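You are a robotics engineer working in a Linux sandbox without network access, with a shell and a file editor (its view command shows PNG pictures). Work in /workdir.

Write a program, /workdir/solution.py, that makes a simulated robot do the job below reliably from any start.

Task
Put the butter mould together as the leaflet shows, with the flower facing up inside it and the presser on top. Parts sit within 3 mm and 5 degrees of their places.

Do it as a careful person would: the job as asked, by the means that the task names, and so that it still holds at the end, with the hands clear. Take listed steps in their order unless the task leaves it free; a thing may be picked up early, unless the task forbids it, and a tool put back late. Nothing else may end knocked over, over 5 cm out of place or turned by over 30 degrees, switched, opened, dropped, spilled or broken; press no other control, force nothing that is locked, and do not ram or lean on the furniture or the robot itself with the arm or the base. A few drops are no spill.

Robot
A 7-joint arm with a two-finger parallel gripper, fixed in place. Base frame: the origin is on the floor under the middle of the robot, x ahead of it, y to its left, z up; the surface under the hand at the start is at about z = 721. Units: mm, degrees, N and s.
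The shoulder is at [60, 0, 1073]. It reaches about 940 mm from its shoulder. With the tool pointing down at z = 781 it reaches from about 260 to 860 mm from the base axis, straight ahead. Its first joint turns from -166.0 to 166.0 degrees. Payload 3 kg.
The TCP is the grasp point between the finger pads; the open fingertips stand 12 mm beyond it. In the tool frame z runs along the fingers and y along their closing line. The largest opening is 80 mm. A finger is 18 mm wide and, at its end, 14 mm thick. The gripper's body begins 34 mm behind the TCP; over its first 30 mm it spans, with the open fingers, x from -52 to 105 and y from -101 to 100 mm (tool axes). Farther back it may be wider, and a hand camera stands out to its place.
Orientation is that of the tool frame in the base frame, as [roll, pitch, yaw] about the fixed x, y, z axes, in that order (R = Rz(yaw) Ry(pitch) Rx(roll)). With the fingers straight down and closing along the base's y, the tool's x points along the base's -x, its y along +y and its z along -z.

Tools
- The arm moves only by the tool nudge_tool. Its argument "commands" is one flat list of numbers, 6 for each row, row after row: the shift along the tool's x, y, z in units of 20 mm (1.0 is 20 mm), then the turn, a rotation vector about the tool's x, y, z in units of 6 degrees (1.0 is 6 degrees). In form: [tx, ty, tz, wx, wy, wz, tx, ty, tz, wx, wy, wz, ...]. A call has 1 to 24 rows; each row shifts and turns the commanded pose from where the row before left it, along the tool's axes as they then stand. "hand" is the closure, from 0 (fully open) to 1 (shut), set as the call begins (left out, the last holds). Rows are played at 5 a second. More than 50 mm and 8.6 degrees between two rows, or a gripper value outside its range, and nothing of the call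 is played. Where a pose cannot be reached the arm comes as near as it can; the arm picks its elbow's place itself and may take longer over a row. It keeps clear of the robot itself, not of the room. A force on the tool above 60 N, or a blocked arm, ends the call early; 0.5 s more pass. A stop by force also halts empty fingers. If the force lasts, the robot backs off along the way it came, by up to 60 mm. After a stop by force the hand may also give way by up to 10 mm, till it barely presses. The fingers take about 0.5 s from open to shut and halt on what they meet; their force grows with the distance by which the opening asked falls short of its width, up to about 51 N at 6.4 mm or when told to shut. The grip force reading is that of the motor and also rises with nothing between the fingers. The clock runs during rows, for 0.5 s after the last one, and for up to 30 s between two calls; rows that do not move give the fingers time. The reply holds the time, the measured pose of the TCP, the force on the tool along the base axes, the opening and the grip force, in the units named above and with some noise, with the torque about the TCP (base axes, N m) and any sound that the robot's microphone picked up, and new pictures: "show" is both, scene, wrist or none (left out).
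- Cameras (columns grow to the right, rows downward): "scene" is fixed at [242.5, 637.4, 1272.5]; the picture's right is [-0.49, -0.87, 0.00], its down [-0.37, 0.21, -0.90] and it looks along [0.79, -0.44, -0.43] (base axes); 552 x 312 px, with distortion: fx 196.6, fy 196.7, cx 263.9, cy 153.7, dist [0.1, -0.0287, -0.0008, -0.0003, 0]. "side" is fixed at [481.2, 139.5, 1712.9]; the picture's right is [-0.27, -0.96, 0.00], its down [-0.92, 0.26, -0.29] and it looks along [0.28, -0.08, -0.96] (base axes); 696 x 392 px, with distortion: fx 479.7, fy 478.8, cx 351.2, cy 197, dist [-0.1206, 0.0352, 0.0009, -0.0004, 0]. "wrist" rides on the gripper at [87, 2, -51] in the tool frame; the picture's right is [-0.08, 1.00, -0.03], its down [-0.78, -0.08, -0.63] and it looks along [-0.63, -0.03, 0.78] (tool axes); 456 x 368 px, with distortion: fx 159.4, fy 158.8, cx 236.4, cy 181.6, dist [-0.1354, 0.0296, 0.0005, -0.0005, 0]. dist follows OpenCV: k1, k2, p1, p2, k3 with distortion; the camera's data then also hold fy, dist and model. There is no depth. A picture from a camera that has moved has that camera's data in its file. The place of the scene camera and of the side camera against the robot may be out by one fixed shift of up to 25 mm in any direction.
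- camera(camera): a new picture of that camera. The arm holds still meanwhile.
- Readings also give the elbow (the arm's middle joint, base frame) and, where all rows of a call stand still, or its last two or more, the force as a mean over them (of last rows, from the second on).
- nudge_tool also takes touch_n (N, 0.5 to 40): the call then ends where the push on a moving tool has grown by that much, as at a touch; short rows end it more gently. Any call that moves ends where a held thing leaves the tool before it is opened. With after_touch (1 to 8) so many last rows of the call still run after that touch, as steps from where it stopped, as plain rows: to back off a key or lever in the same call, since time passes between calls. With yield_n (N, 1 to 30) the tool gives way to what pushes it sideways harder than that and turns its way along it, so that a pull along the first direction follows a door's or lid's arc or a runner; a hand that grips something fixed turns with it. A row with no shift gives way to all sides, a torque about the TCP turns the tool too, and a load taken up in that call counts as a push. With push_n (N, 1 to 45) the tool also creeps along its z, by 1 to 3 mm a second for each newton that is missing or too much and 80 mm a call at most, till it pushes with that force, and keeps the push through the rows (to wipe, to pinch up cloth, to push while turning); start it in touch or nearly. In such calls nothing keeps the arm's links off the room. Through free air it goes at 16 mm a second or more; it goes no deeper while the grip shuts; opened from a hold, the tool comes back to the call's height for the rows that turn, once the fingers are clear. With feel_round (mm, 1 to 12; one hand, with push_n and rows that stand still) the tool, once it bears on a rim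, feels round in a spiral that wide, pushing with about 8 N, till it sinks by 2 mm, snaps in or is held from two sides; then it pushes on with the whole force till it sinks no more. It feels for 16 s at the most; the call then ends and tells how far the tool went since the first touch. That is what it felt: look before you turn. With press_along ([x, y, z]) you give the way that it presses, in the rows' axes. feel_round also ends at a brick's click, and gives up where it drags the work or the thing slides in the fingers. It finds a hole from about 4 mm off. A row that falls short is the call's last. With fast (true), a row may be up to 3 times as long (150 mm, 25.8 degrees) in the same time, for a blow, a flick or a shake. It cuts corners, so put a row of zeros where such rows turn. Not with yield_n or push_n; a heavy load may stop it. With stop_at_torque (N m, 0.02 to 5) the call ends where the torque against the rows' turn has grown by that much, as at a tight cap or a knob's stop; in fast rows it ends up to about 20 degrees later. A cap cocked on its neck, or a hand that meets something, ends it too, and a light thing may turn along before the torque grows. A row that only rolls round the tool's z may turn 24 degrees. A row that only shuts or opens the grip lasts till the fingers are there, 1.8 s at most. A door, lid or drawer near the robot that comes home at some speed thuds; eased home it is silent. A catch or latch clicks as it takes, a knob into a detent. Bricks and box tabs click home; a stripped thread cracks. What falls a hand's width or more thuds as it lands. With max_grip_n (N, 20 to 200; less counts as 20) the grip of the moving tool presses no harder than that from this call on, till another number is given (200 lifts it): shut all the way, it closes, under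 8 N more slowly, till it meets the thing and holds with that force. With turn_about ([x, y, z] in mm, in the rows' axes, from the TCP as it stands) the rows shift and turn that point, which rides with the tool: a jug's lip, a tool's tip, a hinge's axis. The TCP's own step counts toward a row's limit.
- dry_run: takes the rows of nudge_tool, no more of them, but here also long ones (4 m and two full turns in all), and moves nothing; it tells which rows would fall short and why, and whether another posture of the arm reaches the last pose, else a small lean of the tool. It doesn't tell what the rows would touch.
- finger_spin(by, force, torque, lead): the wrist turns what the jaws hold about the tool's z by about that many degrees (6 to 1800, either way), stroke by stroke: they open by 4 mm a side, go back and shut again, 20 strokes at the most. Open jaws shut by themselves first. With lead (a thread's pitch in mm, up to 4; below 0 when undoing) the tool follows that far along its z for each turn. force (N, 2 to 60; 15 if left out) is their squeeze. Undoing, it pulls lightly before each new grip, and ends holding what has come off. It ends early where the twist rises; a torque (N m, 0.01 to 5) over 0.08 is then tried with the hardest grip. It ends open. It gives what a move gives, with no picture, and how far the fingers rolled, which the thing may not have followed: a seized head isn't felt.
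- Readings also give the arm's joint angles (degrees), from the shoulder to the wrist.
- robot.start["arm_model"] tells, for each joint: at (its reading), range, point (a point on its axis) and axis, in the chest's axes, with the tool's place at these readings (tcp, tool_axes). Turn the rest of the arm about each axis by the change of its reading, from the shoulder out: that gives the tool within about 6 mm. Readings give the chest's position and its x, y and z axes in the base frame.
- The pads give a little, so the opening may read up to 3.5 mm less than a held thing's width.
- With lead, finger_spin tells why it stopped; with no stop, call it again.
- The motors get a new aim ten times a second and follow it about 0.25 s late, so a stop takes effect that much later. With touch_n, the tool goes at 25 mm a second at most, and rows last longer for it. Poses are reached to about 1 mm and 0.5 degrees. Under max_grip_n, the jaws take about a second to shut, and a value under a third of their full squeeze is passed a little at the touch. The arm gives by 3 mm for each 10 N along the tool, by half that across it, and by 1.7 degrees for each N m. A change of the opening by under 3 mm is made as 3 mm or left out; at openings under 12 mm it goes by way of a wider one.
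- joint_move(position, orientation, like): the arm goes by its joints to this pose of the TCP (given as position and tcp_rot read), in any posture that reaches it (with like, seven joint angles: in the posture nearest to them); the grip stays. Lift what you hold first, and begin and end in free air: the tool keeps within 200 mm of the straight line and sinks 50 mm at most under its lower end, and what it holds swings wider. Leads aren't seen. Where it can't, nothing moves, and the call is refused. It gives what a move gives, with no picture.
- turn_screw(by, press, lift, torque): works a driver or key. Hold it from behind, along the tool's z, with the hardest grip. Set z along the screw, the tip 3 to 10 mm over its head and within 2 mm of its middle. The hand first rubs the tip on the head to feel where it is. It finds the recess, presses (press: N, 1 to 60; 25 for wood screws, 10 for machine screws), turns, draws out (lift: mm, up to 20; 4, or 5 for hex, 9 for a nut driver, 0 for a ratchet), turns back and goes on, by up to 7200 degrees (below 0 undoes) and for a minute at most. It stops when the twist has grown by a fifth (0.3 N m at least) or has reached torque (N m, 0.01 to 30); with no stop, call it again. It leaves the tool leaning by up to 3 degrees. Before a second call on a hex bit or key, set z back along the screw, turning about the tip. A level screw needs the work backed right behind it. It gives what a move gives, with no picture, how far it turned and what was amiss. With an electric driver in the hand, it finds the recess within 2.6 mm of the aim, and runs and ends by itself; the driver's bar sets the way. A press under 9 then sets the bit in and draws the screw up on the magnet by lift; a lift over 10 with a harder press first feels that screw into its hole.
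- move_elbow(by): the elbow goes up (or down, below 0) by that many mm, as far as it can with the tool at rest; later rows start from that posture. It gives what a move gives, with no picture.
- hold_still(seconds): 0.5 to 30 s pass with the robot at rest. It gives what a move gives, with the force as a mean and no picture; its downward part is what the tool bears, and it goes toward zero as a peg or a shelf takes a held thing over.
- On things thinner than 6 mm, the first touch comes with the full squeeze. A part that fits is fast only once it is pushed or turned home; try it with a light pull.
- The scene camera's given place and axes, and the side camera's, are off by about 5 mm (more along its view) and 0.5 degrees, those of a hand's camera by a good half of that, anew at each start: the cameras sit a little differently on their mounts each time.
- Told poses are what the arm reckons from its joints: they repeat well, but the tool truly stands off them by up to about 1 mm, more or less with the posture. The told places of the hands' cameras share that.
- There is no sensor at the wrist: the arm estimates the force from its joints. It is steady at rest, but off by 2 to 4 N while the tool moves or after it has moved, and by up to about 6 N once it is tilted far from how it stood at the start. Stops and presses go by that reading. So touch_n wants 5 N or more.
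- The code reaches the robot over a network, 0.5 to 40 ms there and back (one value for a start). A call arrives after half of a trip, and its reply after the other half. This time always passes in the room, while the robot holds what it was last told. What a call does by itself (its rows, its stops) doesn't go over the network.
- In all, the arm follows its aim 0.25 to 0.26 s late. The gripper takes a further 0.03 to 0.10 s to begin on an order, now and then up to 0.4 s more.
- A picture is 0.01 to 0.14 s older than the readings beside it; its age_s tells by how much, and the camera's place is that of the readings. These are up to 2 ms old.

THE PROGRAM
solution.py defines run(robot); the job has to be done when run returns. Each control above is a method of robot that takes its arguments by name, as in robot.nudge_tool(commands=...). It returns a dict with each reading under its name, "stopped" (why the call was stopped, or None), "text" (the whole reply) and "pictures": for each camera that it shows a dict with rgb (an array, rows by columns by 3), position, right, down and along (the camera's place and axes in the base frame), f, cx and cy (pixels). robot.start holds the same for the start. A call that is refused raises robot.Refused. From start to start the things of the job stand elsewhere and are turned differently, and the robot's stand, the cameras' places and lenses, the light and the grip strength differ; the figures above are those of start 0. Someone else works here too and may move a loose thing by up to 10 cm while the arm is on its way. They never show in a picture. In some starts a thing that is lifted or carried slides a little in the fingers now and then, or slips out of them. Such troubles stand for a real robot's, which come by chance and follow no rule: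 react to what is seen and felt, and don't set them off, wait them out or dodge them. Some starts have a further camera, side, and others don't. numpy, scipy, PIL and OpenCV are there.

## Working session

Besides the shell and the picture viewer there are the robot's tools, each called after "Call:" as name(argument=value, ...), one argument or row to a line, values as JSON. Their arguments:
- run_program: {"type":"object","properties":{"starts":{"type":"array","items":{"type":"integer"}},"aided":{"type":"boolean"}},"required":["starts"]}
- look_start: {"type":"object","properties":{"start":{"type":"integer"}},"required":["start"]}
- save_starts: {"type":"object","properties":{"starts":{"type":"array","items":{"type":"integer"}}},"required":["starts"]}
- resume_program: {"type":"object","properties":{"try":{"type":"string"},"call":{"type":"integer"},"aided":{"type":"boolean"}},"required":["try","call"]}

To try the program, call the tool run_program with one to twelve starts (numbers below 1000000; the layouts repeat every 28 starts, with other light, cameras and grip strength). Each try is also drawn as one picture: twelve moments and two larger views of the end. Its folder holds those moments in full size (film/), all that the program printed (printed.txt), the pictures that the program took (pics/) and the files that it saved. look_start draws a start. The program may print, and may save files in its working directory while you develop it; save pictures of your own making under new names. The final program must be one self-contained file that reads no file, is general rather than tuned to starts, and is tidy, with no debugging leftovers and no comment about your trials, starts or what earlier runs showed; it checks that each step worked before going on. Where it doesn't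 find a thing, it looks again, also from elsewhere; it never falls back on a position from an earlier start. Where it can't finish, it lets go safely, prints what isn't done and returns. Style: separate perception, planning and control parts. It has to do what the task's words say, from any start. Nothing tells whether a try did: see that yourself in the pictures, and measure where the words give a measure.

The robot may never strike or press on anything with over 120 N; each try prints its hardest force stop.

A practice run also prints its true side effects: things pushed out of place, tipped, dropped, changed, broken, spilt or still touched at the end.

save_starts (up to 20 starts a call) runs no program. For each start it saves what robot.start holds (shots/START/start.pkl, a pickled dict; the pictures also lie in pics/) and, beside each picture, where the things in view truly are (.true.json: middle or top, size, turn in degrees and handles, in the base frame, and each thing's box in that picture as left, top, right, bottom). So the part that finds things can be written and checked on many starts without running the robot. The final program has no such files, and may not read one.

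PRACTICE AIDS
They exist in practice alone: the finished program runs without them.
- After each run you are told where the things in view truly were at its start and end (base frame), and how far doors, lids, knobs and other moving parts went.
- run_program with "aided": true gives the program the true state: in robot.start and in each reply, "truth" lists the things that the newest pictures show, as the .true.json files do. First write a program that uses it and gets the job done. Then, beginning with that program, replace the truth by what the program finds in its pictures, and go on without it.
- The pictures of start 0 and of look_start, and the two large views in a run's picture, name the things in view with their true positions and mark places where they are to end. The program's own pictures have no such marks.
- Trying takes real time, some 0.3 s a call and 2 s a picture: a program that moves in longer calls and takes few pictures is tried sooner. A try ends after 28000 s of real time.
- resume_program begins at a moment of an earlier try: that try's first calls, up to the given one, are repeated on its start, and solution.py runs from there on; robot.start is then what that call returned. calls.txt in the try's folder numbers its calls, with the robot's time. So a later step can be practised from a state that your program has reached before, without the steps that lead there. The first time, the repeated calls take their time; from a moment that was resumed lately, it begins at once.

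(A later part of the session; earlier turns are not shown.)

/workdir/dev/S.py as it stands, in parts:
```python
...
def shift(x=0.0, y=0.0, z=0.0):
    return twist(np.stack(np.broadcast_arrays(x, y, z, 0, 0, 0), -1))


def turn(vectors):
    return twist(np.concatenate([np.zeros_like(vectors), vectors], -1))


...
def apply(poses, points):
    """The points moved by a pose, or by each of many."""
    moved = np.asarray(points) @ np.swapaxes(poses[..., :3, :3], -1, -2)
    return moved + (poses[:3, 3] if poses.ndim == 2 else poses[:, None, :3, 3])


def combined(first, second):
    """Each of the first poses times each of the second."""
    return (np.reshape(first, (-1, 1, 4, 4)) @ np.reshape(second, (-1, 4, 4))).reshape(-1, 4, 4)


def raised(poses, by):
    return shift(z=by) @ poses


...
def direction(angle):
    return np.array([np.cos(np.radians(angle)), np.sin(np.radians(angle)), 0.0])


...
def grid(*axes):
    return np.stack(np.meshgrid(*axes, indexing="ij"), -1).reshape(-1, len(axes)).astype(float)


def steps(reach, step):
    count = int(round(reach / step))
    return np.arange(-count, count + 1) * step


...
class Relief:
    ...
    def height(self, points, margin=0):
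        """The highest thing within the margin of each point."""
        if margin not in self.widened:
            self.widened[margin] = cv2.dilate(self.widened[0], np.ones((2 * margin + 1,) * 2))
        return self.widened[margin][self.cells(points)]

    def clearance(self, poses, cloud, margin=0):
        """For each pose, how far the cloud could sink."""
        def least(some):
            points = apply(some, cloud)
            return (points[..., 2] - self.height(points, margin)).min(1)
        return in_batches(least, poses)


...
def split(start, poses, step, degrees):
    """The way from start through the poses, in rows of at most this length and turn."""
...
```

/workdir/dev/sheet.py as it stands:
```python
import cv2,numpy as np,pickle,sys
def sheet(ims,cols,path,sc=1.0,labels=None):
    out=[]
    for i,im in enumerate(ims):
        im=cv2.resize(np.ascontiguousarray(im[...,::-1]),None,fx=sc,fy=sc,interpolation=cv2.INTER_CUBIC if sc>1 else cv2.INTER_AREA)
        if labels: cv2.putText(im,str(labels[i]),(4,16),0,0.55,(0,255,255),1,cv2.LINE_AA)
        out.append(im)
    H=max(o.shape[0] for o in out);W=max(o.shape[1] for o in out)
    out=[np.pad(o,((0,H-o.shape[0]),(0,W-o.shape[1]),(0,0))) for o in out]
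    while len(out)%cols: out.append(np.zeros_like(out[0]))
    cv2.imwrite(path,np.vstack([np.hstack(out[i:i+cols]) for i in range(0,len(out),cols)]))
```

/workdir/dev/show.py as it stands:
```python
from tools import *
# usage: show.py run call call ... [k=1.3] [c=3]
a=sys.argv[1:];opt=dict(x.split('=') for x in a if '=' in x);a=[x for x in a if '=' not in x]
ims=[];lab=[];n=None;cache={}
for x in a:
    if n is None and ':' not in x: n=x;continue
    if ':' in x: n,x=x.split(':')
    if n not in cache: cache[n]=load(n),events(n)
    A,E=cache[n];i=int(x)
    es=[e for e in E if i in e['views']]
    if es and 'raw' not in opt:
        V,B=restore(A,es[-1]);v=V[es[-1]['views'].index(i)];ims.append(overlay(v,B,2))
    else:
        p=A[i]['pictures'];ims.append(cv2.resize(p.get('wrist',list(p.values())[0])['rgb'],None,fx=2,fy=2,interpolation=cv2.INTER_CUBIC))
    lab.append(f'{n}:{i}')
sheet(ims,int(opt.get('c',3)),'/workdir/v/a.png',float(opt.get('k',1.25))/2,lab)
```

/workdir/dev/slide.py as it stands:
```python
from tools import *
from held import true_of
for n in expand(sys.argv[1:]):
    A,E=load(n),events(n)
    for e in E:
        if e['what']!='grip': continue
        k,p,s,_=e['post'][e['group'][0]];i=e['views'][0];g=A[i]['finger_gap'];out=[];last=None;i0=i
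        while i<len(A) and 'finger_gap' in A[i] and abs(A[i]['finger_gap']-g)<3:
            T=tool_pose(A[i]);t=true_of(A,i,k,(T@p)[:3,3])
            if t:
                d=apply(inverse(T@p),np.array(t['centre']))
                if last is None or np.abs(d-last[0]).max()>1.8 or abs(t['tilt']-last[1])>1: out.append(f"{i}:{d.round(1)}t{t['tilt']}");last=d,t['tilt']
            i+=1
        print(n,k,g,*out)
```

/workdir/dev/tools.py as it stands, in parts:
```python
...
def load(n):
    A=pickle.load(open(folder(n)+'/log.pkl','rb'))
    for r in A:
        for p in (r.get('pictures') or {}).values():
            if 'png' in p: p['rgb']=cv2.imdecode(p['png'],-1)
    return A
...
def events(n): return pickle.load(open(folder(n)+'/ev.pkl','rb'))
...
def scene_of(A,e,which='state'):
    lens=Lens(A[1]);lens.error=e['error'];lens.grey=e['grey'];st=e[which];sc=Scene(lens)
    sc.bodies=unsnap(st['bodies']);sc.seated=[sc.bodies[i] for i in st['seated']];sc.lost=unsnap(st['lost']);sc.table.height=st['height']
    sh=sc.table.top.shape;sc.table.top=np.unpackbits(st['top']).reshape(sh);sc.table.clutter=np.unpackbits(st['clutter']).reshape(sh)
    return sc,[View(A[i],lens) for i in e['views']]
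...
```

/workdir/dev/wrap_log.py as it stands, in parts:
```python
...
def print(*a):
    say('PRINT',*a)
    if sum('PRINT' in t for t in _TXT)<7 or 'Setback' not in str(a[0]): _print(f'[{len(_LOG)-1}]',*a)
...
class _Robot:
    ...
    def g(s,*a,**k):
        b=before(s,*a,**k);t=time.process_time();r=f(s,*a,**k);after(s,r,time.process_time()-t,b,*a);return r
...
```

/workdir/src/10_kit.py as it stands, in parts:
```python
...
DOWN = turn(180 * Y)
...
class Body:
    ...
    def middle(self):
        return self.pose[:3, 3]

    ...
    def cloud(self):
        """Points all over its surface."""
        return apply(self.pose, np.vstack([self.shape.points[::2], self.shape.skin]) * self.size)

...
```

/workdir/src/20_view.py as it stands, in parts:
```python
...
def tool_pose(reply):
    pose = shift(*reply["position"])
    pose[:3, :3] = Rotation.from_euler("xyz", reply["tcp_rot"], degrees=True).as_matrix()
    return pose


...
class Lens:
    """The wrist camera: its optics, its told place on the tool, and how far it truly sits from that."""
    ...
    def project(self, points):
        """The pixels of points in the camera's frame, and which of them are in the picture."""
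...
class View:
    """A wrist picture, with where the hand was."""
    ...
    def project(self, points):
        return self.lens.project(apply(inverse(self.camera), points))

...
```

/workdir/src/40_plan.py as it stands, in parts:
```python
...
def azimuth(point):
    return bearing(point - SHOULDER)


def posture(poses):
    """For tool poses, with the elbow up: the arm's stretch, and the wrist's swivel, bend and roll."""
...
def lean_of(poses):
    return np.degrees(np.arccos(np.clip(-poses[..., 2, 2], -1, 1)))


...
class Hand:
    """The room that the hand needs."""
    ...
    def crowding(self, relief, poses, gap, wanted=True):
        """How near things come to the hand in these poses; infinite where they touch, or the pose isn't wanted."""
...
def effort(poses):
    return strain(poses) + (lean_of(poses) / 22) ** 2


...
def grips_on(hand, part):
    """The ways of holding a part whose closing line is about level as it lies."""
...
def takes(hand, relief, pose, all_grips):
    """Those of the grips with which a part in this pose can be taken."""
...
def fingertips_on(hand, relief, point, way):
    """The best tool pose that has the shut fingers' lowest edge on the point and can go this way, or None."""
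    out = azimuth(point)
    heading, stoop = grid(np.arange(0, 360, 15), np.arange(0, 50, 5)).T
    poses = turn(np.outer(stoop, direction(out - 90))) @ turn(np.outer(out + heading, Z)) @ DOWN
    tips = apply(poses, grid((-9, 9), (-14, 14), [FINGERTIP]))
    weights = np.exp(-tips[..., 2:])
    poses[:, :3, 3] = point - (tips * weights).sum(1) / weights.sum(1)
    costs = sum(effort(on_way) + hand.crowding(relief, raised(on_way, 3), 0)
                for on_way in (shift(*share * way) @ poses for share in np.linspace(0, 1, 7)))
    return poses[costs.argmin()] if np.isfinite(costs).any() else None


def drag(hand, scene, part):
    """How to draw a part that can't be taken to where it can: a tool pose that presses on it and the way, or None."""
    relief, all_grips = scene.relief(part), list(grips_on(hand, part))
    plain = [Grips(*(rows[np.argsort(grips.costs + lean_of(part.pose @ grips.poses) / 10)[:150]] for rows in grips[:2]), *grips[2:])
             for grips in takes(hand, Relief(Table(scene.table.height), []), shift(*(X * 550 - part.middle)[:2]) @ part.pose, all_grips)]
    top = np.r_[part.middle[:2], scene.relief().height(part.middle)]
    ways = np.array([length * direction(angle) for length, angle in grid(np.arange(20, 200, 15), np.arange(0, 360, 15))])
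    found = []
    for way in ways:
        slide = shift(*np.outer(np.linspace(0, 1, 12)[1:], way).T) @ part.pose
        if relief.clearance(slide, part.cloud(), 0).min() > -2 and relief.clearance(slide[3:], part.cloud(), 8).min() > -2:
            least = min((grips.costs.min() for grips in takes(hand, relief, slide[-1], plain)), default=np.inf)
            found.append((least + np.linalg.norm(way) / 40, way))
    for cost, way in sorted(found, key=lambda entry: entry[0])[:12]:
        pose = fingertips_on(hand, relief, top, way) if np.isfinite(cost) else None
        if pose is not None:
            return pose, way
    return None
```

Call:
run_program(
  starts=[2,6,15],
  aided=true,
)

```text
start 2: the program ran to its end; ended at 862 s after 201 calls; force stops 0; side effects: none; picture: runs/009_start2/film.png
truly, at the start (base frame, mm): mould board middle [665.0, 139.0, 735.0], turned -80.0 degrees; mould side middle [729.0, 334.0, 761.0], turned -167.0 degrees; mould end middle [835.0, -54.0, 757.0], turned 91.0 degrees; mould yoke middle [827.0, 212.0, 745.0], turned 167.0 degrees; mould side middle [717.0, 388.0, 761.0], turned 13.0 degrees; mould end middle [836.0, -110.0, 757.0], turned 91.0 degrees; mould yoke middle [687.0, -36.0, 745.0], turned -176.0 degrees; flower plate middle [889.0, 164.0, 733.0], turned 111.0 degrees; butter presser middle [820.0, 65.0, 763.0], turned 84.0 degrees
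truly, at the end (base frame, mm): mould board middle [665.0, 139.0, 735.0], turned -80.0 degrees; mould side middle [729.0, 334.0, 761.0], turned -167.0 degrees; mould end middle [835.0, -54.0, 757.0], turned 91.0 degrees; mould yoke middle [827.0, 212.0, 745.0], turned 167.0 degrees; mould side middle [717.0, 388.0, 761.0], turned 13.0 degrees; mould end middle [836.0, -110.0, 757.0], turned 91.0 degrees; mould yoke middle [687.0, -36.0, 745.0], turned -176.0 degrees; flower plate middle [889.0, 164.0, 733.0], turned 111.0 degrees; butter presser middle [820.0, 65.0, 763.0], turned 84.0 degrees; butter mould leaflet middle [1070.0, 77.0, 856.0], turned -87.0 degrees; short drying stand middle [836.0, -82.0, 733.0], turned -89.0 degrees; long drying stand middle [723.0, 361.0, 733.0], turned 13.0 degrees; stoneware butter crock middle [1062.0, -271.0, 789.0], turned -87.0 degrees
[11] Setback: there is no way to take the plate.
[16] Setback: there is no way to take the plate.
[21] Setback: there is no way to take the plate.
[26] Setback: there is no way to take the plate.
[31] Setback: there is no way to take the plate.
[36] Setback: there is no way to take the plate.
[201] Not done: plate, side, side, end, end, yoke, yoke, presser
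calls 202 cpu 301

start 6: the program ran to its end; ended at 706 s after 201 calls; force stops 0; side effects: none; picture: runs/009_start6/film.png
truly, at the start (base frame, mm): mould board middle [555.0, 349.0, 740.0], turned -158.0 degrees; mould side middle [609.0, 541.0, 767.0], turned -137.0 degrees; mould end middle [816.0, 214.0, 762.0], turned 69.0 degrees; mould yoke middle [589.0, 222.0, 749.0], turned -92.0 degrees; mould side middle [569.0, 584.0, 767.0], turned 43.0 degrees; mould end middle [796.0, 159.0, 762.0], turned 69.0 degrees; mould yoke middle [530.0, 156.0, 749.0], turned 84.0 degrees; flower plate middle [827.0, 426.0, 737.0], turned -108.0 degrees; butter presser middle [753.0, 326.0, 769.0], turned 86.0 degrees; stoneware butter crock middle [658.0, -140.0, 776.0], turned -115.0 degrees
truly, at the end (base frame, mm): mould board middle [555.0, 349.0, 740.0], turned -158.0 degrees; mould side middle [609.0, 541.0, 767.0], turned -137.0 degrees; mould end middle [816.0, 214.0, 762.0], turned 69.0 degrees; mould yoke middle [589.0, 222.0, 749.0], turned -92.0 degrees; mould side middle [569.0, 584.0, 767.0], turned 43.0 degrees; mould end middle [796.0, 159.0, 762.0], turned 69.0 degrees; mould yoke middle [530.0, 156.0, 749.0], turned 84.0 degrees; flower plate middle [827.0, 426.0, 737.0], turned -108.0 degrees; butter presser middle [753.0, 326.0, 769.0], turned 86.0 degrees; butter mould leaflet middle [999.0, 282.0, 856.0], turned -97.0 degrees; short drying stand middle [806.0, 187.0, 738.0], turned -111.0 degrees; long drying stand middle [589.0, 562.0, 738.0], turned 43.0 degrees; stoneware butter crock middle [946.0, -31.0, 800.0], turned -114.0 degrees
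[11] Setback: there is no way to take the plate.
[16] Setback: there is no way to take the plate.
[21] Setback: there is no way to take the plate.
[26] Setback: there is no way to take the plate.
[31] Setback: there is no way to take the plate.
[36] Setback: there is no way to take the plate.
[201] Not done: plate, side, side, end, end, yoke, yoke, presser
calls 202 cpu 139

start 15: the program ran to its end; ended at 1264 s after 413 calls; force stops 0; side effects: the hand isn't clear of bm side1; picture: runs/009_start15/film.png
truly, at the start (base frame, mm): mould board middle [619.0, 149.0, 726.0], turned 164.0 degrees; mould side middle [607.0, 325.0, 753.0], turned 177.0 degrees; mould end middle [772.0, -2.0, 748.0], turned 92.0 degrees; mould yoke middle [687.0, -38.0, 735.0], turned 168.0 degrees; mould side middle [609.0, 384.0, 753.0], turned -3.0 degrees; mould end middle [774.0, -60.0, 748.0], turned 92.0 degrees; mould yoke middle [578.0, -18.0, 735.0], turned 109.0 degrees; flower plate middle [791.0, 359.0, 723.0], turned -96.0 degrees; butter presser middle [793.0, 149.0, 755.0], turned -120.0 degrees; long drying stand middle [608.0, 354.0, 724.0], turned -3.0 degrees
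truly, at the end (base frame, mm): mould board middle [619.0, 150.0, 726.0], turned 164.0 degrees; mould side middle [628.0, 180.0, 759.0], turned 164.0 degrees; mould end middle [670.0, 135.0, 764.0], turned 164.0 degrees; mould yoke middle [690.0, 130.0, 784.0], turned 164.0 degrees; mould side middle [611.0, 121.0, 759.0], turned -16.0 degrees; mould end middle [568.0, 166.0, 764.0], turned 164.0 degrees; mould yoke middle [549.0, 171.0, 784.0], turned 164.0 degrees; flower plate middle [620.0, 150.0, 744.0], turned -16.0 degrees; butter presser middle [796.0, 158.0, 755.0], turned -119.0 degrees; long drying stand middle [608.0, 354.0, 724.0], turned -3.0 degrees; short drying stand middle [773.0, -31.0, 724.0], turned -88.0 degrees; butter mould leaflet middle [996.0, 82.0, 843.0], turned -93.0 degrees
[120] Setback: the yoke is not between the fingers.
[134] Setback: the presser is not between the fingers.
[149] Setback: the presser is not between the fingers.
[155] Setback: there is no way to take the plate.
[163] Setback: the fingers didn't meet the plate.
[173] Setback: the fingers didn't meet the plate.
[413] Not done: plate, presser
calls 414 cpu 209
```

```bash
cd /workdir && sed -n 1,34p runs/009_start15/say.txt | cut -c1-190; echo ...; awk -F'[][]' '$2>=112 && $2<=156' runs/009_start15/say.txt | grep -v "stand\|track side\|track end" | cut -c1-200
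```

```text
[4]   search board [624. 148. 732.] [ 0. -0.  1.] [0.65 0.65]
[11]   track board  6 0.90 [ 0. -0. -0. -0. -0.  0.]
[11]   search long stand [608. 354. 723.] [-0.  0.  1.] [0.72 0.72]
[11]   search side [606. 325. 753.] [-0.    0.01  1.  ] [0.93 0.89]
[11]   search side [609. 383. 752.] [0.   0.01 1.  ] [0.9]
[11]   search short stand [773. -31. 723.] [ 0. -0.  1.] [0.78 0.78]
[11]   search end [772.  -2. 747.] [ 0. -0.  1.] [0.95 0.95]
[11]   search end [774. -60. 748.] [-0.    0.01  1.  ] [0.95]
[11]   search presser [793. 148. 754.] [ 0. -0.  1.] [0.91 0.91 0.53 0.51]
[11]   search plate [791. 359. 722.] [0. 0. 1.] [0.97 0.97 0.71 0.71]
[11]   search yoke [687. -38. 735.] [0. 0. 1.] [0.95 0.95 0.69 0.69]
[11]   search yoke [578. -18. 735.] [0. 0. 1.] [0.95 0.95 0.67 0.67]
[11] UPDATE todo 8 missing [] cpu 16.15
[11] CAL [ 1.08 -1.72 -1.58  0.27  0.25 -0.06] 0.98 714.50 [167.8 168.3] [] cpu 19.44
[11] NOMOVE plate [791. 360. 722.] [0. 0. 1.] cpu 0.23
[13]   track plate  1 0.93 [ 0.4 -0.7 -0.   0.  -0.  -0.1]
[15]   stop stopped in row 15: the force on the tool changed by as much  [799.1, 371.1, 746.0] [0.1, -1.2, 0.9] 0.00
[19]   track plate  1 0.92 [-0.9 -0.3 -0.   0.  -0.   0. ]
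[20] MOVE plate [770. 283. 722.] up [0. 0. 1.] grip [16.  0.  8.] [0. 1. 0.] lean 20 20 open 67 [663.  29.  39.  92.] [579.  12.  54.  20.] to board [-0.  0.  1.] cpu 0.38
[22]   track plate  1 0.91 [-0.2  0.5  0.   0.  -0.  -0.1]
[24]   track plate  1 0.88 [ 0.1  0.1  0.  -0.  -0.   0.2]
[28]   track board  1 0.91 [-0.  -0.5 -0.  -0.   0.   0.3]
[29]   track board  1 0.90 [-0.2 -0.  -0.  -0.   0.  -0.2]
[31]   stop stopped in row 3: the force on the tool changed by as much a [634.5, 144.8, 752.0] [0.7, -0.5, 1.2] 46.40
[31]   let go plate [ 0.7 -0.5  0.2  0.2  0.1  0.1] [ 39.  50. -30.  98.  38.  61.   4.]
[33]   track board  1 0.91 [ 0.4  0.1  0.  -0.   0.  -0.1]
[33]   track plate  1 0.96 [ 0.4  0.1  0.   0.  -0.   0.3]
[34] MOVE side [606. 325. 753.] up [-0.  0.  1.] grip [ 0.  0. 19.] [ 0. -1.  0.] lean 0 0 open 32 [557.   0.  33.  34.] [514.   0.  29.  34.] to board [-0. -0.  1.] cpu 0.84
[35]   track side  1 0.89 [ 0.3 -0.3 -0.   0.1 -0.   0. ]
[37]   track side  1 0.76 [-0.2 -0.3  0.2 -0.3 -0.   0. ]
[41]   track board  1 0.90 [-0.   0.2  0.  -0.   0.   0. ]
[42]   track board  1 0.89 [-0.  -0.2  0.  -0.   0.   0. ]
[44]   stop stopped in row 7: the force on the tool changed by as much a [627.4, 179.4, 776.4] [0.9, -0.3, 1.9] 11.50
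[44]   let go side [ 0.  -0.6 -0.1 -0.2  0.1 -0.1] [ 51.  42. -32. 114.  39.  35.   9.]
...
[112]   track board  1 0.78 [-0.2  0.2  0.   0.  -0.   0.3]
[114]   stop stopped in row 9: the force on the tool changed by as much a [689.4, 130.7, 809.0] [0.8, 0.1, 2.0] 12.60
[115]   track board  1 0.82 [ 0.   0.3  0.   0.  -0.   0. ]
[117]   stop stopped in row 10: the force on the tool changed by as much  [690.7, 130.5, 809.0] [0.2, -0.8, 1.4] 12.60
[118]   track board  1 0.84 [-0.3 -0.3  0.   0.  -0.  -0.1]
[120]   stop stopped in row 6: the held thing left the tool; the commande [690.1, 130.8, 816.7] [1.1, -1.2, 0.2] 0.00
[120]   let go yoke [-0.2  0.4 12.4 -0.1 -0.   0.2] [ 30.  39. -19. 105.  19.  40. -74.]
[120] PRINT Setback: the yoke is not between the fingers.
[126]   track board  4 0.85 [-0.6  0.2  0.  -0.  -0.  -0.1]
[126]   track presser  4 0.86 [-0.1  0.5  0.  -0.   0.   0.1]
[126]   track plate  4 0.80 [ 0.6 -0.7  0.   0.   0.   0.1]
[126]   track yoke  4 0.92 [ 0.  -0.3 -0.2  1.2  0.1  0.3]
[126]   search yoke [690. 130. 783.] [0.   0.01 1.  ] [0.88 0.88 0.36 0.35]
[126] UPDATE todo 1 missing [] cpu 3.37
[127] MOVE presser [793. 149. 754.] up [-0. -0.  1.] grip [ 0.  0. 25.] [1. 0. 0.] lean 0 0 open 47 [665.   0.  50.  41.] [494.   0.  31. -58.] to board [-0. -0.  1.] cpu 0.28
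[128]   track presser  1 0.81 [ 0.5 -0.7 -0.  -0.   0.   0. ]
[130]   track presser  1 0.83 [-0.1 -0.9 -0.   0.  -0.  -0.3]
[134]   stop stopped in row 4: the held thing left the tool; the commande [783.5, 148.3, 886.3] [1.6, -0.3, 0.3] 0.00
[134]   let go presser [157.8  44.4  70.5   0.2   0.   82.6] [ 35.  51. -34.  76.  30.  61.  21.]
[134] PRINT Setback: the presser is not between the fingers.
[140]   track board  4 0.92 [ 0.2  0.1  0.  -0.  -0.   0.1]
[140]   track plate  4 0.81 [ 0.7 -0.3 -0.  -0.  -0.  -1. ]
[140]   track yoke  4 0.91 [-0.1  0.1 -0.3 -0.3 -0.3  0.1]
[140]   track yoke  4 0.88 [-0.5  0.1 -0.5  0.1 -0.1  0. ]
[140]   search presser [790. 148. 754.] [-0.  0.  1.] [0.86 0.86 0.33 0.31]
[140] UPDATE todo 1 missing [] cpu 2.50
[141] MOVE presser [790. 148. 754.] up [-0.  0.  1.] grip [ 0.  0. 25.] [-1. -0.  0.] lean 0 0 open 47 [663.   0.  50.  39.] [494.   0.  31. -59.] to board [0. 0. 1.] cpu 0.25
[143]   track presser  1 0.79 [-0.5  0.5 -0.   0.  -0.   0.2]
[145]   track presser  1 0.80 [ 0.1  0.8 -0.   0.   0.  -0.1]
[149]   stop stopped in row 4: the held thing left the tool; the commande [781.8, 147.9, 887.0] [2.0, -0.9, -0.5] 0.00
[149]   let go presser [-156.2  -43.4   70.9   -0.2   -0.1   85.3] [ 34.  51. -32.  77.  28.  61.  19.]
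[149] PRINT Setback: the presser is not between the fingers.
[155]   track board  4 0.93 [-0.4  0.   0.  -0.   0.  -0. ]
[155]   track plate  4 0.83 [ 0.4 -5.4 -0.1 -0.  -0.   0.3]
[155]   track yoke  4 0.93 [-0.1  0.2 -0.4 -0.2 -0.3  0.1]
[155]   track yoke  4 0.89 [-0.4 -0.1 -0.4 -0.1 -0.3  0.3]
[155]   search presser [795. 158. 754.] [-0. -0.  1.] [0.87 0.86 0.34 0.3 ]
[155] UPDATE todo 2 missing [] cpu 2.91
[155] NOMOVE plate [619. 145. 744.] [0. 0. 1.] cpu 0.30
[155] PRINT Setback: there is no way to take the plate.
```

```bash
cd /workdir/dev && python3 show.py 9.2:6 9.6:6 9.15:6 9.15:132 9.15:147 9.15:151 k=1.3
```

```text
Traceback (most recent call last):
  File "/workdir/dev/show.py", line 14, in <module>
    p=A[i]['pictures'];ims.append(cv2.resize(p.get('wrist',list(p.values())[0])['rgb'],None,fx=2,fy=2,interpolation=cv2.INTER_CUBIC))
                                                           ~~~~~~~~~~~~~~~~^^^
IndexError: list index out of range
```

View /workdir/v/a.png

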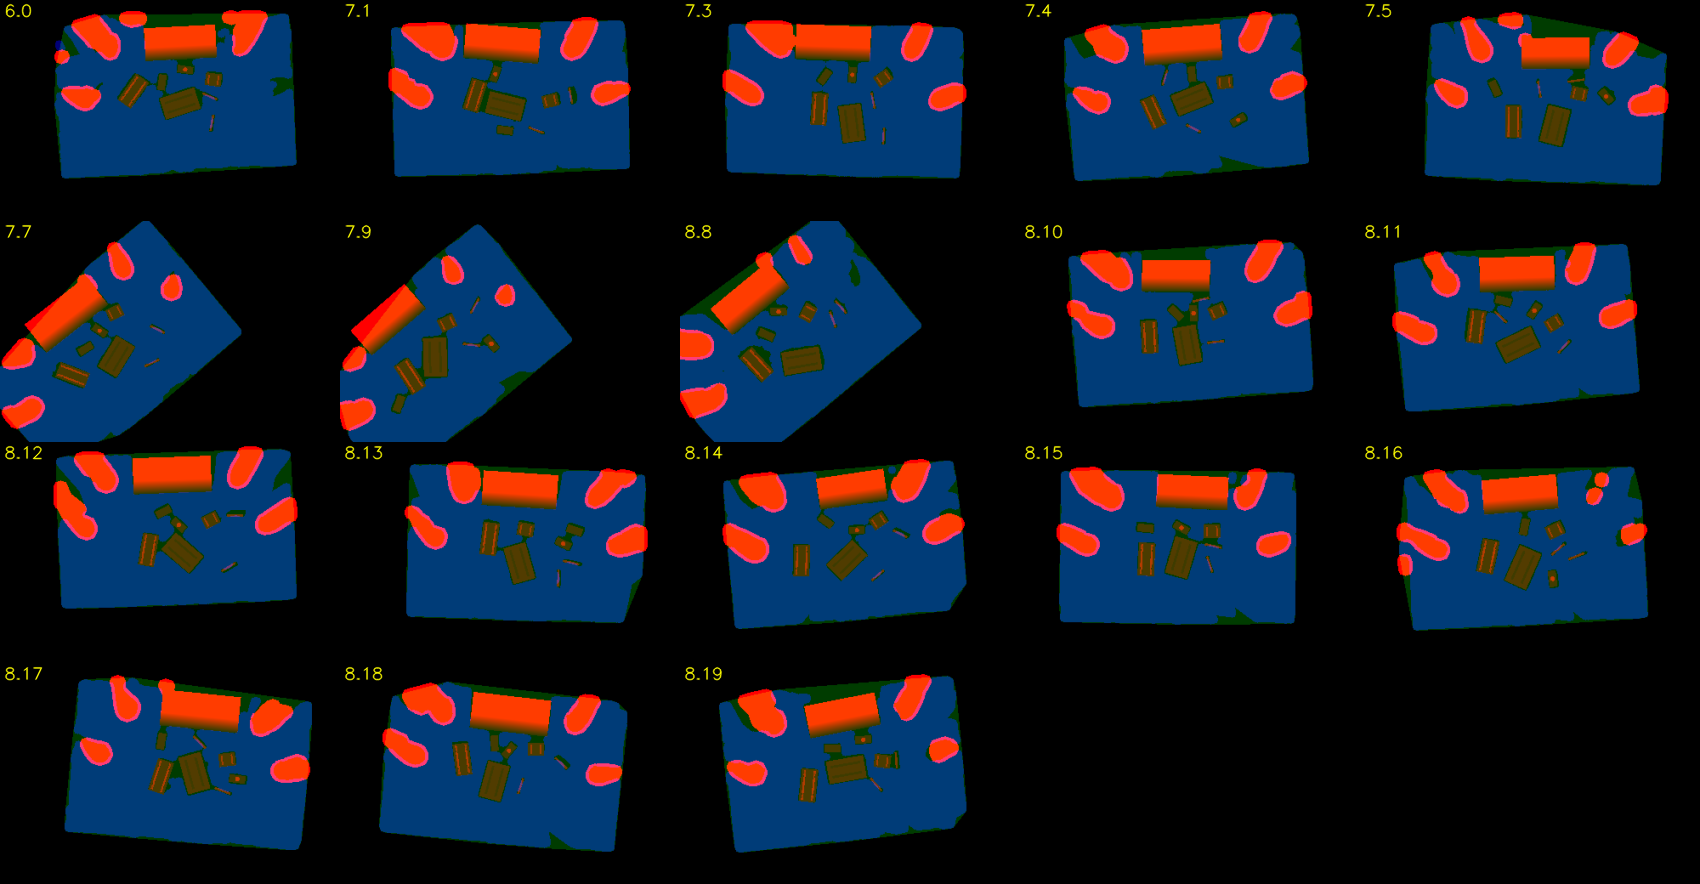

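```bash
cd /workdir/dev && cat held.py | head -8; python3 slide.py 9.15 | cut -c1-200; python3 - <<'E'
from tools import *
A=load('9.15')
for i in list(range(105,121))+list(range(130,136))+list(range(145,150)):
    r=A[i]
    if 'position' not in r: continue
    k=r['call'][1];c=np.reshape(k['commands'],(-1,6))
    t=[t['centre'] for t in r['truth'] if t['name']==('mould yoke' if i<125 else 'butter presser')]
    print(i,r['text'].split('\n')[0][:12] if 'time' not in r else r['time'],r['position'],r['finger_gap'],r['gripper_force'],len(c),(c[:4,:3]*20).round().tolist() if i in(111,134,149) else '',k.get('hand'),t)
print(A[134]['text'][:500])
E
python3 show.py 9.2:6 9.6:6 9.15:6 9.15:132 9.15:109 9.15:118 k=1.3
```

```text
from tools import *
KIND={v[0]:k for k,v in NAMES.items()}
def true_of(A,i,kind,near):
    c=[t for t in A[i].get('truth',[]) if t['name']==KIND[kind]]
    return min(c,key=lambda t:np.linalg.norm(t['centre']-near)) if c else None
if __name__=='__main__':
  for n in map(int,sys.argv[1:]):
    A,E=load(n),events(n)
9.15 plate 46.4 26:[-0.  -0.2  0.7]t0
9.15 side 11.5 39:[ 0.2 -0.3  0.4]t0
9.15 side 11.5 52:[ 0.2 -0.7  0.4]t0
9.15 end 9.7 65:[-0.3 -0.2  0.4]t0
9.15 end 9.7 79:[-0.3 -0.2  0.4]t0
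9.15 yoke 13.0 93:[0.2 0.2 0. ]t0
9.15 yoke 13.0 106:[-0.1 -0.1  1. ]t1 108:[ 0.2 -0.1 -4.9]t0
9.15 presser 26.6 132:[-0.   0.7  0.5]t0
9.15 presser 26.6 147:[-0.3 -0.4  0.5]t0
105 230.6 [686.2, -37.5, 755.4] 13.0 24.5 2  1.0 [[686.0, -38.0, 736.0], [549.0, 172.0, 784.0]]
106 231.5 [686.2, -37.5, 755.4] 13.0 24.0 2  None [[686.0, -38.0, 736.0], [549.0, 172.0, 784.0]]
107 232.6 [685.9, -38.3, 771.6] 13.0 24.0 3  None [[686.0, -39.0, 752.0], [549.0, 172.0, 784.0]]
108 235.1 [688.4, 130.7, 850.3] 12.6 23.6 10  None [[688.0, 130.0, 825.0], [549.0, 172.0, 784.0]]
109 236.8 [688.7, 130.1, 825.7] 12.6 23.9 5  None [[689.0, 130.0, 801.0], [549.0, 172.0, 784.0]]
110 237.7 [689.2, 131.2, 823.8] 12.6 23.7 1  None [[689.0, 131.0, 799.0], [549.0, 172.0, 784.0]]
111 240.1 [689.2, 130.9, 809.2] 12.6 24.0 10 [[0.0, 0.0, 2.0], [0.0, 0.0, 2.0], [0.0, 0.0, 2.0], [0.0, 0.0, 2.0]] None [[689.0, 130.0, 784.0], [549.0, 171.0, 784.0]]
112 241.4 [688.9, 130.5, 825.6] 12.6 23.9 4  None [[689.0, 130.0, 801.0], [549.0, 171.0, 784.0]]
113 242.3 [689.2, 132.0, 823.5] 12.6 23.4 1  None [[689.0, 131.0, 799.0], [549.0, 171.0, 784.0]]
114 244.6 [689.4, 130.7, 809.0] 12.6 24.6 9  None [[689.0, 130.0, 784.0], [549.0, 171.0, 784.0]]
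115 245.9 [689.4, 131.0, 825.3] 12.6 24.0 4  None [[689.0, 131.0, 801.0], [549.0, 171.0, 784.0]]
116 246.7 [690.0, 129.7, 823.8] 12.6 23.5 1  None [[690.0, 130.0, 799.0], [550.0, 171.0, 784.0]]
117 249.2 [690.7, 130.5, 809.0] 12.6 23.9 10  None [[691.0, 130.0, 784.0], [550.0, 171.0, 784.0]]
118 250.5 [689.5, 130.5, 825.9] 12.6 24.0 4  None [[689.0, 130.0, 801.0], [550.0, 171.0, 784.0]]
119 251.3 [688.4, 130.4, 823.4] 12.6 23.7 1  None [[688.0, 130.0, 799.0], [550.0, 171.0, 784.0]]
120 253.3 [690.1, 130.8, 816.7] 0.0 18.8 9  None [[690.0, 130.0, 784.0], [549.0, 171.0, 784.0]]
130 282.1 [793.4, 148.8, 778.6] 47.2 0.1 15  None [[793.0, 149.0, 755.0]]
131 283.3 [793.4, 148.8, 778.6] 26.6 23.9 2  1.0 [[793.0, 149.0, 755.0]]
132 284.2 [793.4, 148.8, 778.6] 26.6 24.1 2  None [[793.0, 149.0, 755.0]]
133 285.5 [793.6, 148.9, 795.2] 26.6 24.5 3  None [[793.0, 149.0, 771.0]]
134 286.8 [783.5, 148.3, 886.3] 0.0 18.3 21 [[-0.0, -0.0, -31.0], [-0.0, -0.0, -31.0], [-0.0, -0.0, -31.0], [10.0, -6.0, -0.0]] None [[790.0, 148.0, 755.0]]
135 287.9 [783.7, 148.7, 886.7] 7.9 0.0 2  0.9 [[790.0, 148.0, 755.0]]
145 318.6 [791.3, 148.5, 779.0] 46.8 0.1 15  None [[790.0, 148.0, 755.0]]
146 319.7 [791.3, 148.5, 778.9] 26.6 24.3 2  1.0 [[791.0, 149.0, 755.0]]
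147 320.6 [791.3, 148.5, 778.9] 26.6 24.0 2  None [[791.0, 149.0, 755.0]]
148 321.7 [791.9, 147.7, 795.2] 26.6 24.1 3  None [[791.0, 148.0, 771.0]]
149 323.0 [781.8, 147.9, 887.0] 0.0 18.4 21 [[-0.0, -0.0, -31.0], [-0.0, -0.0, -31.0], [-0.0, -0.0, -31.0], [10.0, -5.0, -0.0]] None [[796.0, 158.0, 755.0]]
time: 286.8
position: [783.5, 148.3, 886.3]
tcp_rot: [179.9, 0.2, 156.0]
ft_force: [1.6, -0.3, 0.3]
wrist_torque: [0.15, 0.17, 0.02]
finger_gap: 0.0
gripper_force: 18.3
joint angles: [35.2, 51.3, -33.6, 76.5, 29.6, 60.7, 21.2]
elbow: [323.0, 129.8, 1216.9]
joints allow a turn about the tool's z of: [100.0, -250.0]
chest position: [-0.3, -0.1, 1073.0]
chest axes: [[1.0, 0.0, 0.0001], [0.0, 1.0, 0.0], [-0.0001, 0.0, 1.0]]
stopped in row 4: the held thing left the tool; the commanded pose is now th
```

View /workdir/v/a.png

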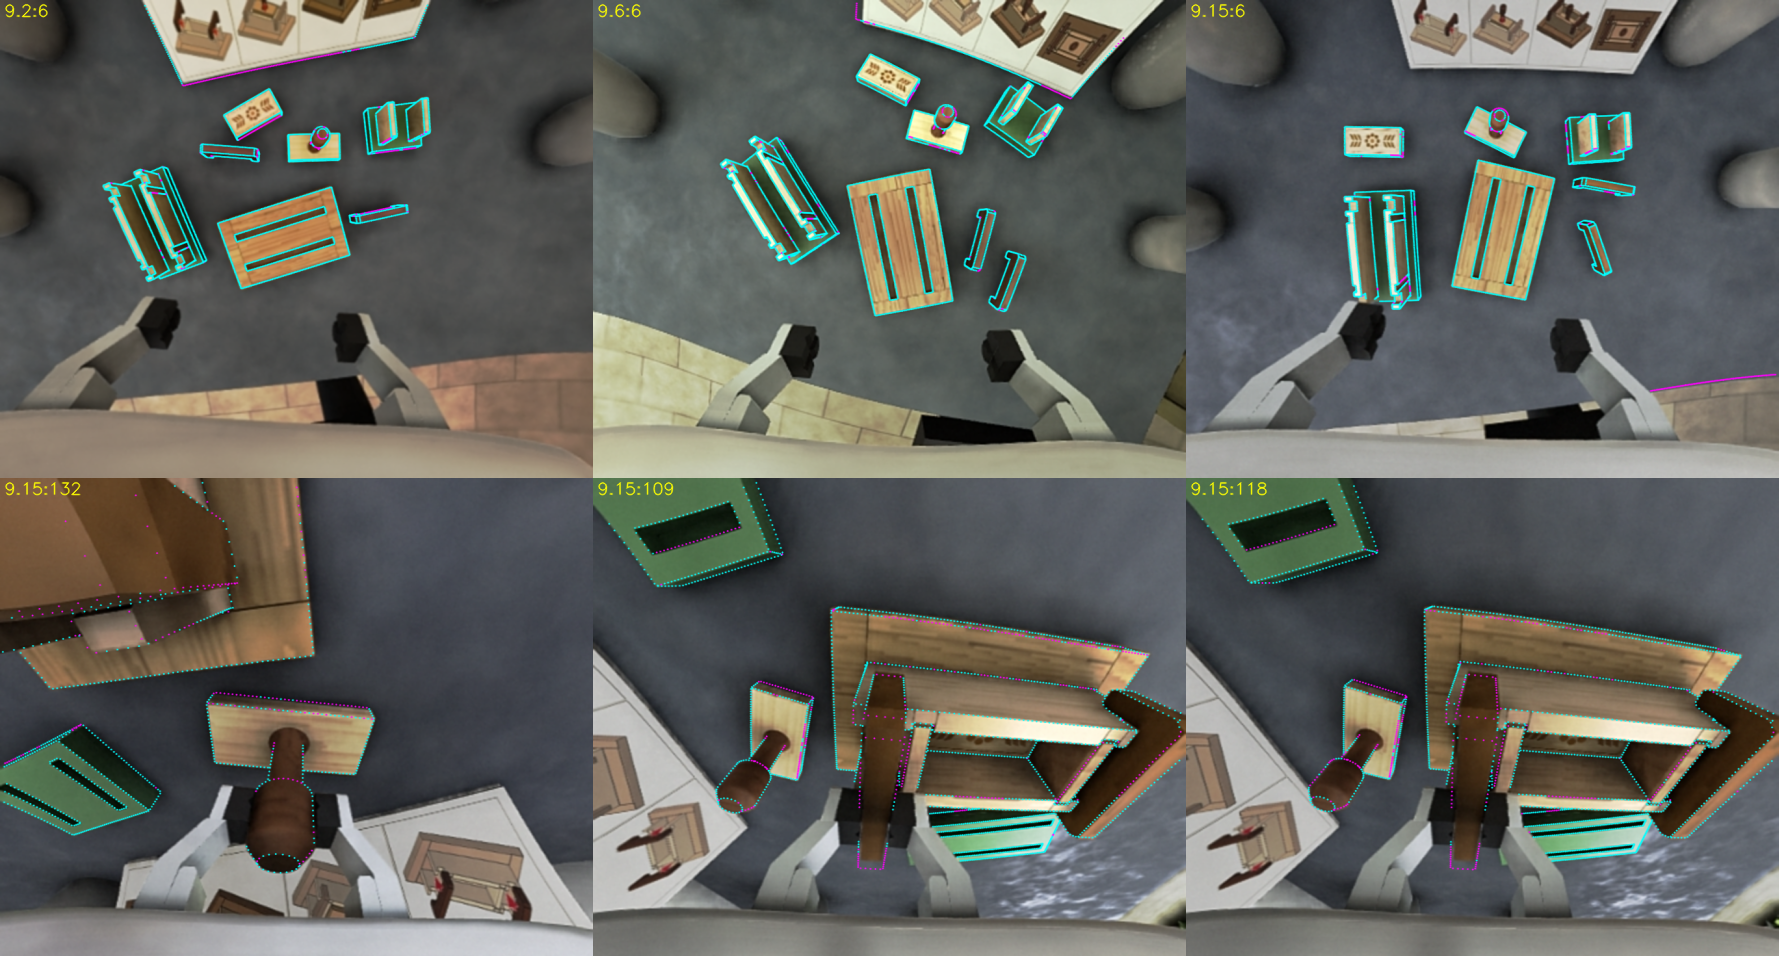

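```bash
cd /workdir/dev && cat > dr.py <<'E'
from tools import *
import time
for n in sys.argv[1:]:
    A,E=load(n),events(n);e=[e for e in E if e['what']=='plan'][0];sc,_=scene_of(A,e);part=sc.bodies[e['part']];hand=Hand(sc.lens)
    relief=sc.relief(part);G=list(grips_on(hand,part));print(n,[len(g.poses) for g in G])
    top = np.r_[part.middle[:2], sc.relief().height(part.middle)]
    for a in range(60,300,15):
        row=[]
        for L in np.arange(20,200,15):
            way=L*direction(a);slide = shift(*np.outer(np.linspace(0, 1, 12)[1:], way).T) @ part.pose
            if not(relief.clearance(slide, part.cloud(), 0).min() > -2 and relief.clearance(slide[3:], part.cloud(), 8).min() > -2): row.append('  .  ');continue
            least=min((g.costs.min() for g in takes(hand, relief, slide[-1], G)), default=np.inf)
            row.append(f'{least:4.0f}'+('x' if fingertips_on(hand,relief,top,way) is None else ' '))
        if any('.' not in r for r in row): print(a,*row)
E
python3 dr.py 9.2 9.6
```

```text
9.2 [22346]
60  inf   infx  infx  infx  infx  infx  infx  infx  infx  infx  infx  infx
75  infx  inf   infx  infx  infx  infx  infx  infx  infx  infx  infx  infx
90  infx  infx  infx  infx  infx  infx  infx  infx  infx  infx  infx  infx
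105  inf   inf   inf   inf   inf   infx  infx  infx  infx  infx  infx  infx
120  inf   inf   inf   inf   infx   17x   17x   16x   16x   16x   20x   14x
135  inf   inf    18    16x    7x    6x    5x    3x    2x    2x    2x    3x
150  inf   infx    9x    6x    4x    2x    3x    1x    0x    3x    7x    6x
165  inf    17x    7x    4x    2x    2x    3x    2x  infx  infx  infx  infx
180  inf    16x    6x    3x    1x    3x    4x    5x  infx  infx  infx  infx
195  inf    10x    6x    3x    1x    3x    3x  infx  infx  infx  infx  infx
210  inf    10     7x    3x    3x    4x    3x  infx  infx  infx  infx  infx
225  inf    16     8x    5x    7x    6x    8x    8x  infx  infx  infx  infx
240  inf    18    10    11x  infx  infx  infx  infx  infx  infx    7x    5x
255  inf   inf    19x   16x  infx  infx  infx  infx   11x    8x    7x  infx
270  inf   inf   infx  infx  infx  infx  infx  infx  infx   22x   13x  infx
285  inf   inf   inf   inf   inf   inf   infx  infx  infx  infx  infx  infx
9.6 [21638]
60  infx  infx  infx  infx  infx  infx  infx  infx  infx  infx  infx  infx
75  infx  infx  infx  infx  infx  infx  infx  infx  infx  infx  infx  infx
90  infx  infx  infx  infx  infx  infx  infx  infx  infx  infx  infx  infx
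105  infx  infx  infx   22x  infx  infx  infx  infx  infx  infx  infx  infx
120  inf   inf    17    15    11    10    11x   11x   11x   14x  infx  infx
135  infx   13x   13x   10x    9x    8x    8x    7x   10x   12x  infx  infx
150  infx   12x   12x   10x    7x    6x    4x    3x    6x   16x  infx  infx
165  infx   10x  infx   10x    8x    5x    2x    1x    4x    9x  infx  infx
180  infx   10x   14x   13x    9x    4x    1x    1x    1x    5x   14x  infx
195  infx   11x    8x  infx   15x    7x    4x    2x    2x    4x  infx  infx
210  infx   13x    9x   15x  infx  infx  infx   10x   14x   22x  infx  infx
225  infx  infx   14x   11x   11x  infx  infx  infx  infx   23x    9x    4x
240  infx  infx  infx  infx  infx  infx  infx  infx  infx   20x   12x   12x
255  infx  infx   13x   13x   13x   24x  infx  infx  infx  infx  infx  infx
270  infx   12x   15x   15x  infx  infx  infx  infx  infx  infx  infx  infx
285   14x   13x  infx  infx  infx  infx  infx  infx  infx  infx  infx  infx
```

```bash
cd /workdir && python3 - <<'E'
s=open('src/40_plan.py').read()
s=s.replace('''    heading, stoop = grid(np.arange(0, 360, 15), np.arange(0, 50, 5)).T
    poses = turn(np.outer(stoop, direction(out - 90))) @ turn(np.outer(out + heading, Z)) @ DOWN
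''','''    leans = turn(apply(turn(azimuth(point) * Z), grid(steps(30, 10), np.arange(10, -50, -5), [0])))
    poses = combined(leans, turn(np.outer(np.arange(0, 360, 15), Z)) @ DOWN)
''').replace('''can go this way, or None."""
    out = azimuth(point)
''','''can go this way, or None."""
''')
s=s.replace('''    costs = sum(effort(on_way) + hand.crowding(relief, raised(on_way, 3), 0)
                for on_way in (shift(*share * way) @ poses for share in np.linspace(0, 1, 7)))
''','''    costs = np.zeros(len(poses))
    for on_way in (shift(*share * way) @ poses for share in np.linspace(0, 1, 7)):
        costs += effort(on_way)
        costs += hand.crowding(relief, on_way, 0, np.isfinite(costs))
''')
s=s.replace('''        slide = shift(*np.outer(np.linspace(0, 1, 12)[1:], way).T) @ part.pose
''','''        slide = shift(*np.outer(np.linspace(0, 1, 12)[1:], way).T)
''').replace("takes(hand, relief, slide[-1], plain)","takes(hand, relief, slide[-1] @ part.pose, plain)")
open('src/40_plan.py','w').write(s)
s=open('dev/dr.py').read()
s=s.replace(".T) @ part.pose",".T)").replace("slide[-1], G","slide[-1]@part.pose, G")+"    t=time.time();r=drag(hand,sc,part);print(r and (r[1],lean_of(r[0]),np.round(posture(r[0]))),time.time()-t)\n"
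open('dev/dr.py','w').write(s)
E
cd dev; python3 dr.py 9.2 9.6
```

```text
9.2 [22346]
60  inf   infx  infx   .     .     .     .     .     .     .     .     .  
75  inf   infx  infx  infx  infx  infx  infx   .     .     .     .     .  
90  infx  infx  infx  infx  infx  infx  infx  infx  infx  infx  infx  infx
105  inf    .     .     .     .     .     .     .     .     .     .     .  
225  inf    .     .     .     .     .     .     .     .     .     .     .  
240  inf    18    .     .     .     .     .     .     .     .     .     .  
255  inf   inf    .     .     .     .     .     .     .     .     .     .  
270  inf   inf   inf   infx   .     .     .     .     .     .     .     .  
285  inf   inf   inf   inf   inf   inf   infx  infx  infx  infx  infx   .  
(array([-17.5 , -30.31,   0.  ]), np.float64(22.360679774997905), array([713.,  16.,  40., -15.])) 0.5786230564117432
9.6 [21638]
60  infx  infx  infx  infx  infx  infx  infx  infx  infx  infx  infx  infx
75  infx  infx  infx  infx  infx  infx  infx  infx  infx  infx  infx  infx
90  infx  infx  infx  infx  infx  infx  infx  infx  infx  infx  infx  infx
105  infx  infx  infx   22x  infx  infx  infx  infx  infx  infx  infx  infx
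120  inf   inf    17    15    11    10    11x   11x   11x   14x  infx  infx
135  inf    13    13    10     9     8     8x    7x   10x   12x   .     .  
150  inf    12    12    10     7     6     4x    3x    6x   16x   .     .  
165  inf    10   inf    10     8     5     2     1x   .     .     .     .  
180  inf    .     .     .     .     .     .     .     .     .     .     .  
270  inf    12    15x   15x  infx  infx  infx  infx   .     .     .     .  
285   14    13x  infx  infx  infx  infx  infx  infx  infx   .     .     .  
(array([-106.25,   28.47,    0.  ]), np.float64(41.2310562561766), array([ 714.,   29.,   17., -173.])) 0.65708327293396
```

```bash
cd /workdir/dev && cat > crops.py <<'E'
from tools import *
ims=[];lab=[]
for n in sys.argv[1:]:
    A,E=load(n),events(n);seen=set()
    for j,e in enumerate(E):
        if e['what']!='grip': continue
        k=e['post'][e['group'][0]][0]
        if k in seen: continue
        seen.add(k)
        for ee in (e,E[j+1]):
            im=A[ee['views'][0]]['pictures']['wrist']['rgb'];w=90 if k in('plate','presser') else 45;c=int(View(A[ee['views'][0]],Lens(A[1])).project(tool_pose(A[ee['views'][0]])[:3,3])[0][0])
            ims.append(cv2.resize(im[20:320,c-w:c+w],None,fx=1.4,fy=1.4,interpolation=cv2.INTER_CUBIC))
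    lab.append(np.hstack(ims));ims=[]
cv2.imwrite('/workdir/v/a.png',np.vstack(lab)[...,::-1])
E
python3 crops.py 9.15 8.14 8.10
```

```text
(no output)
```

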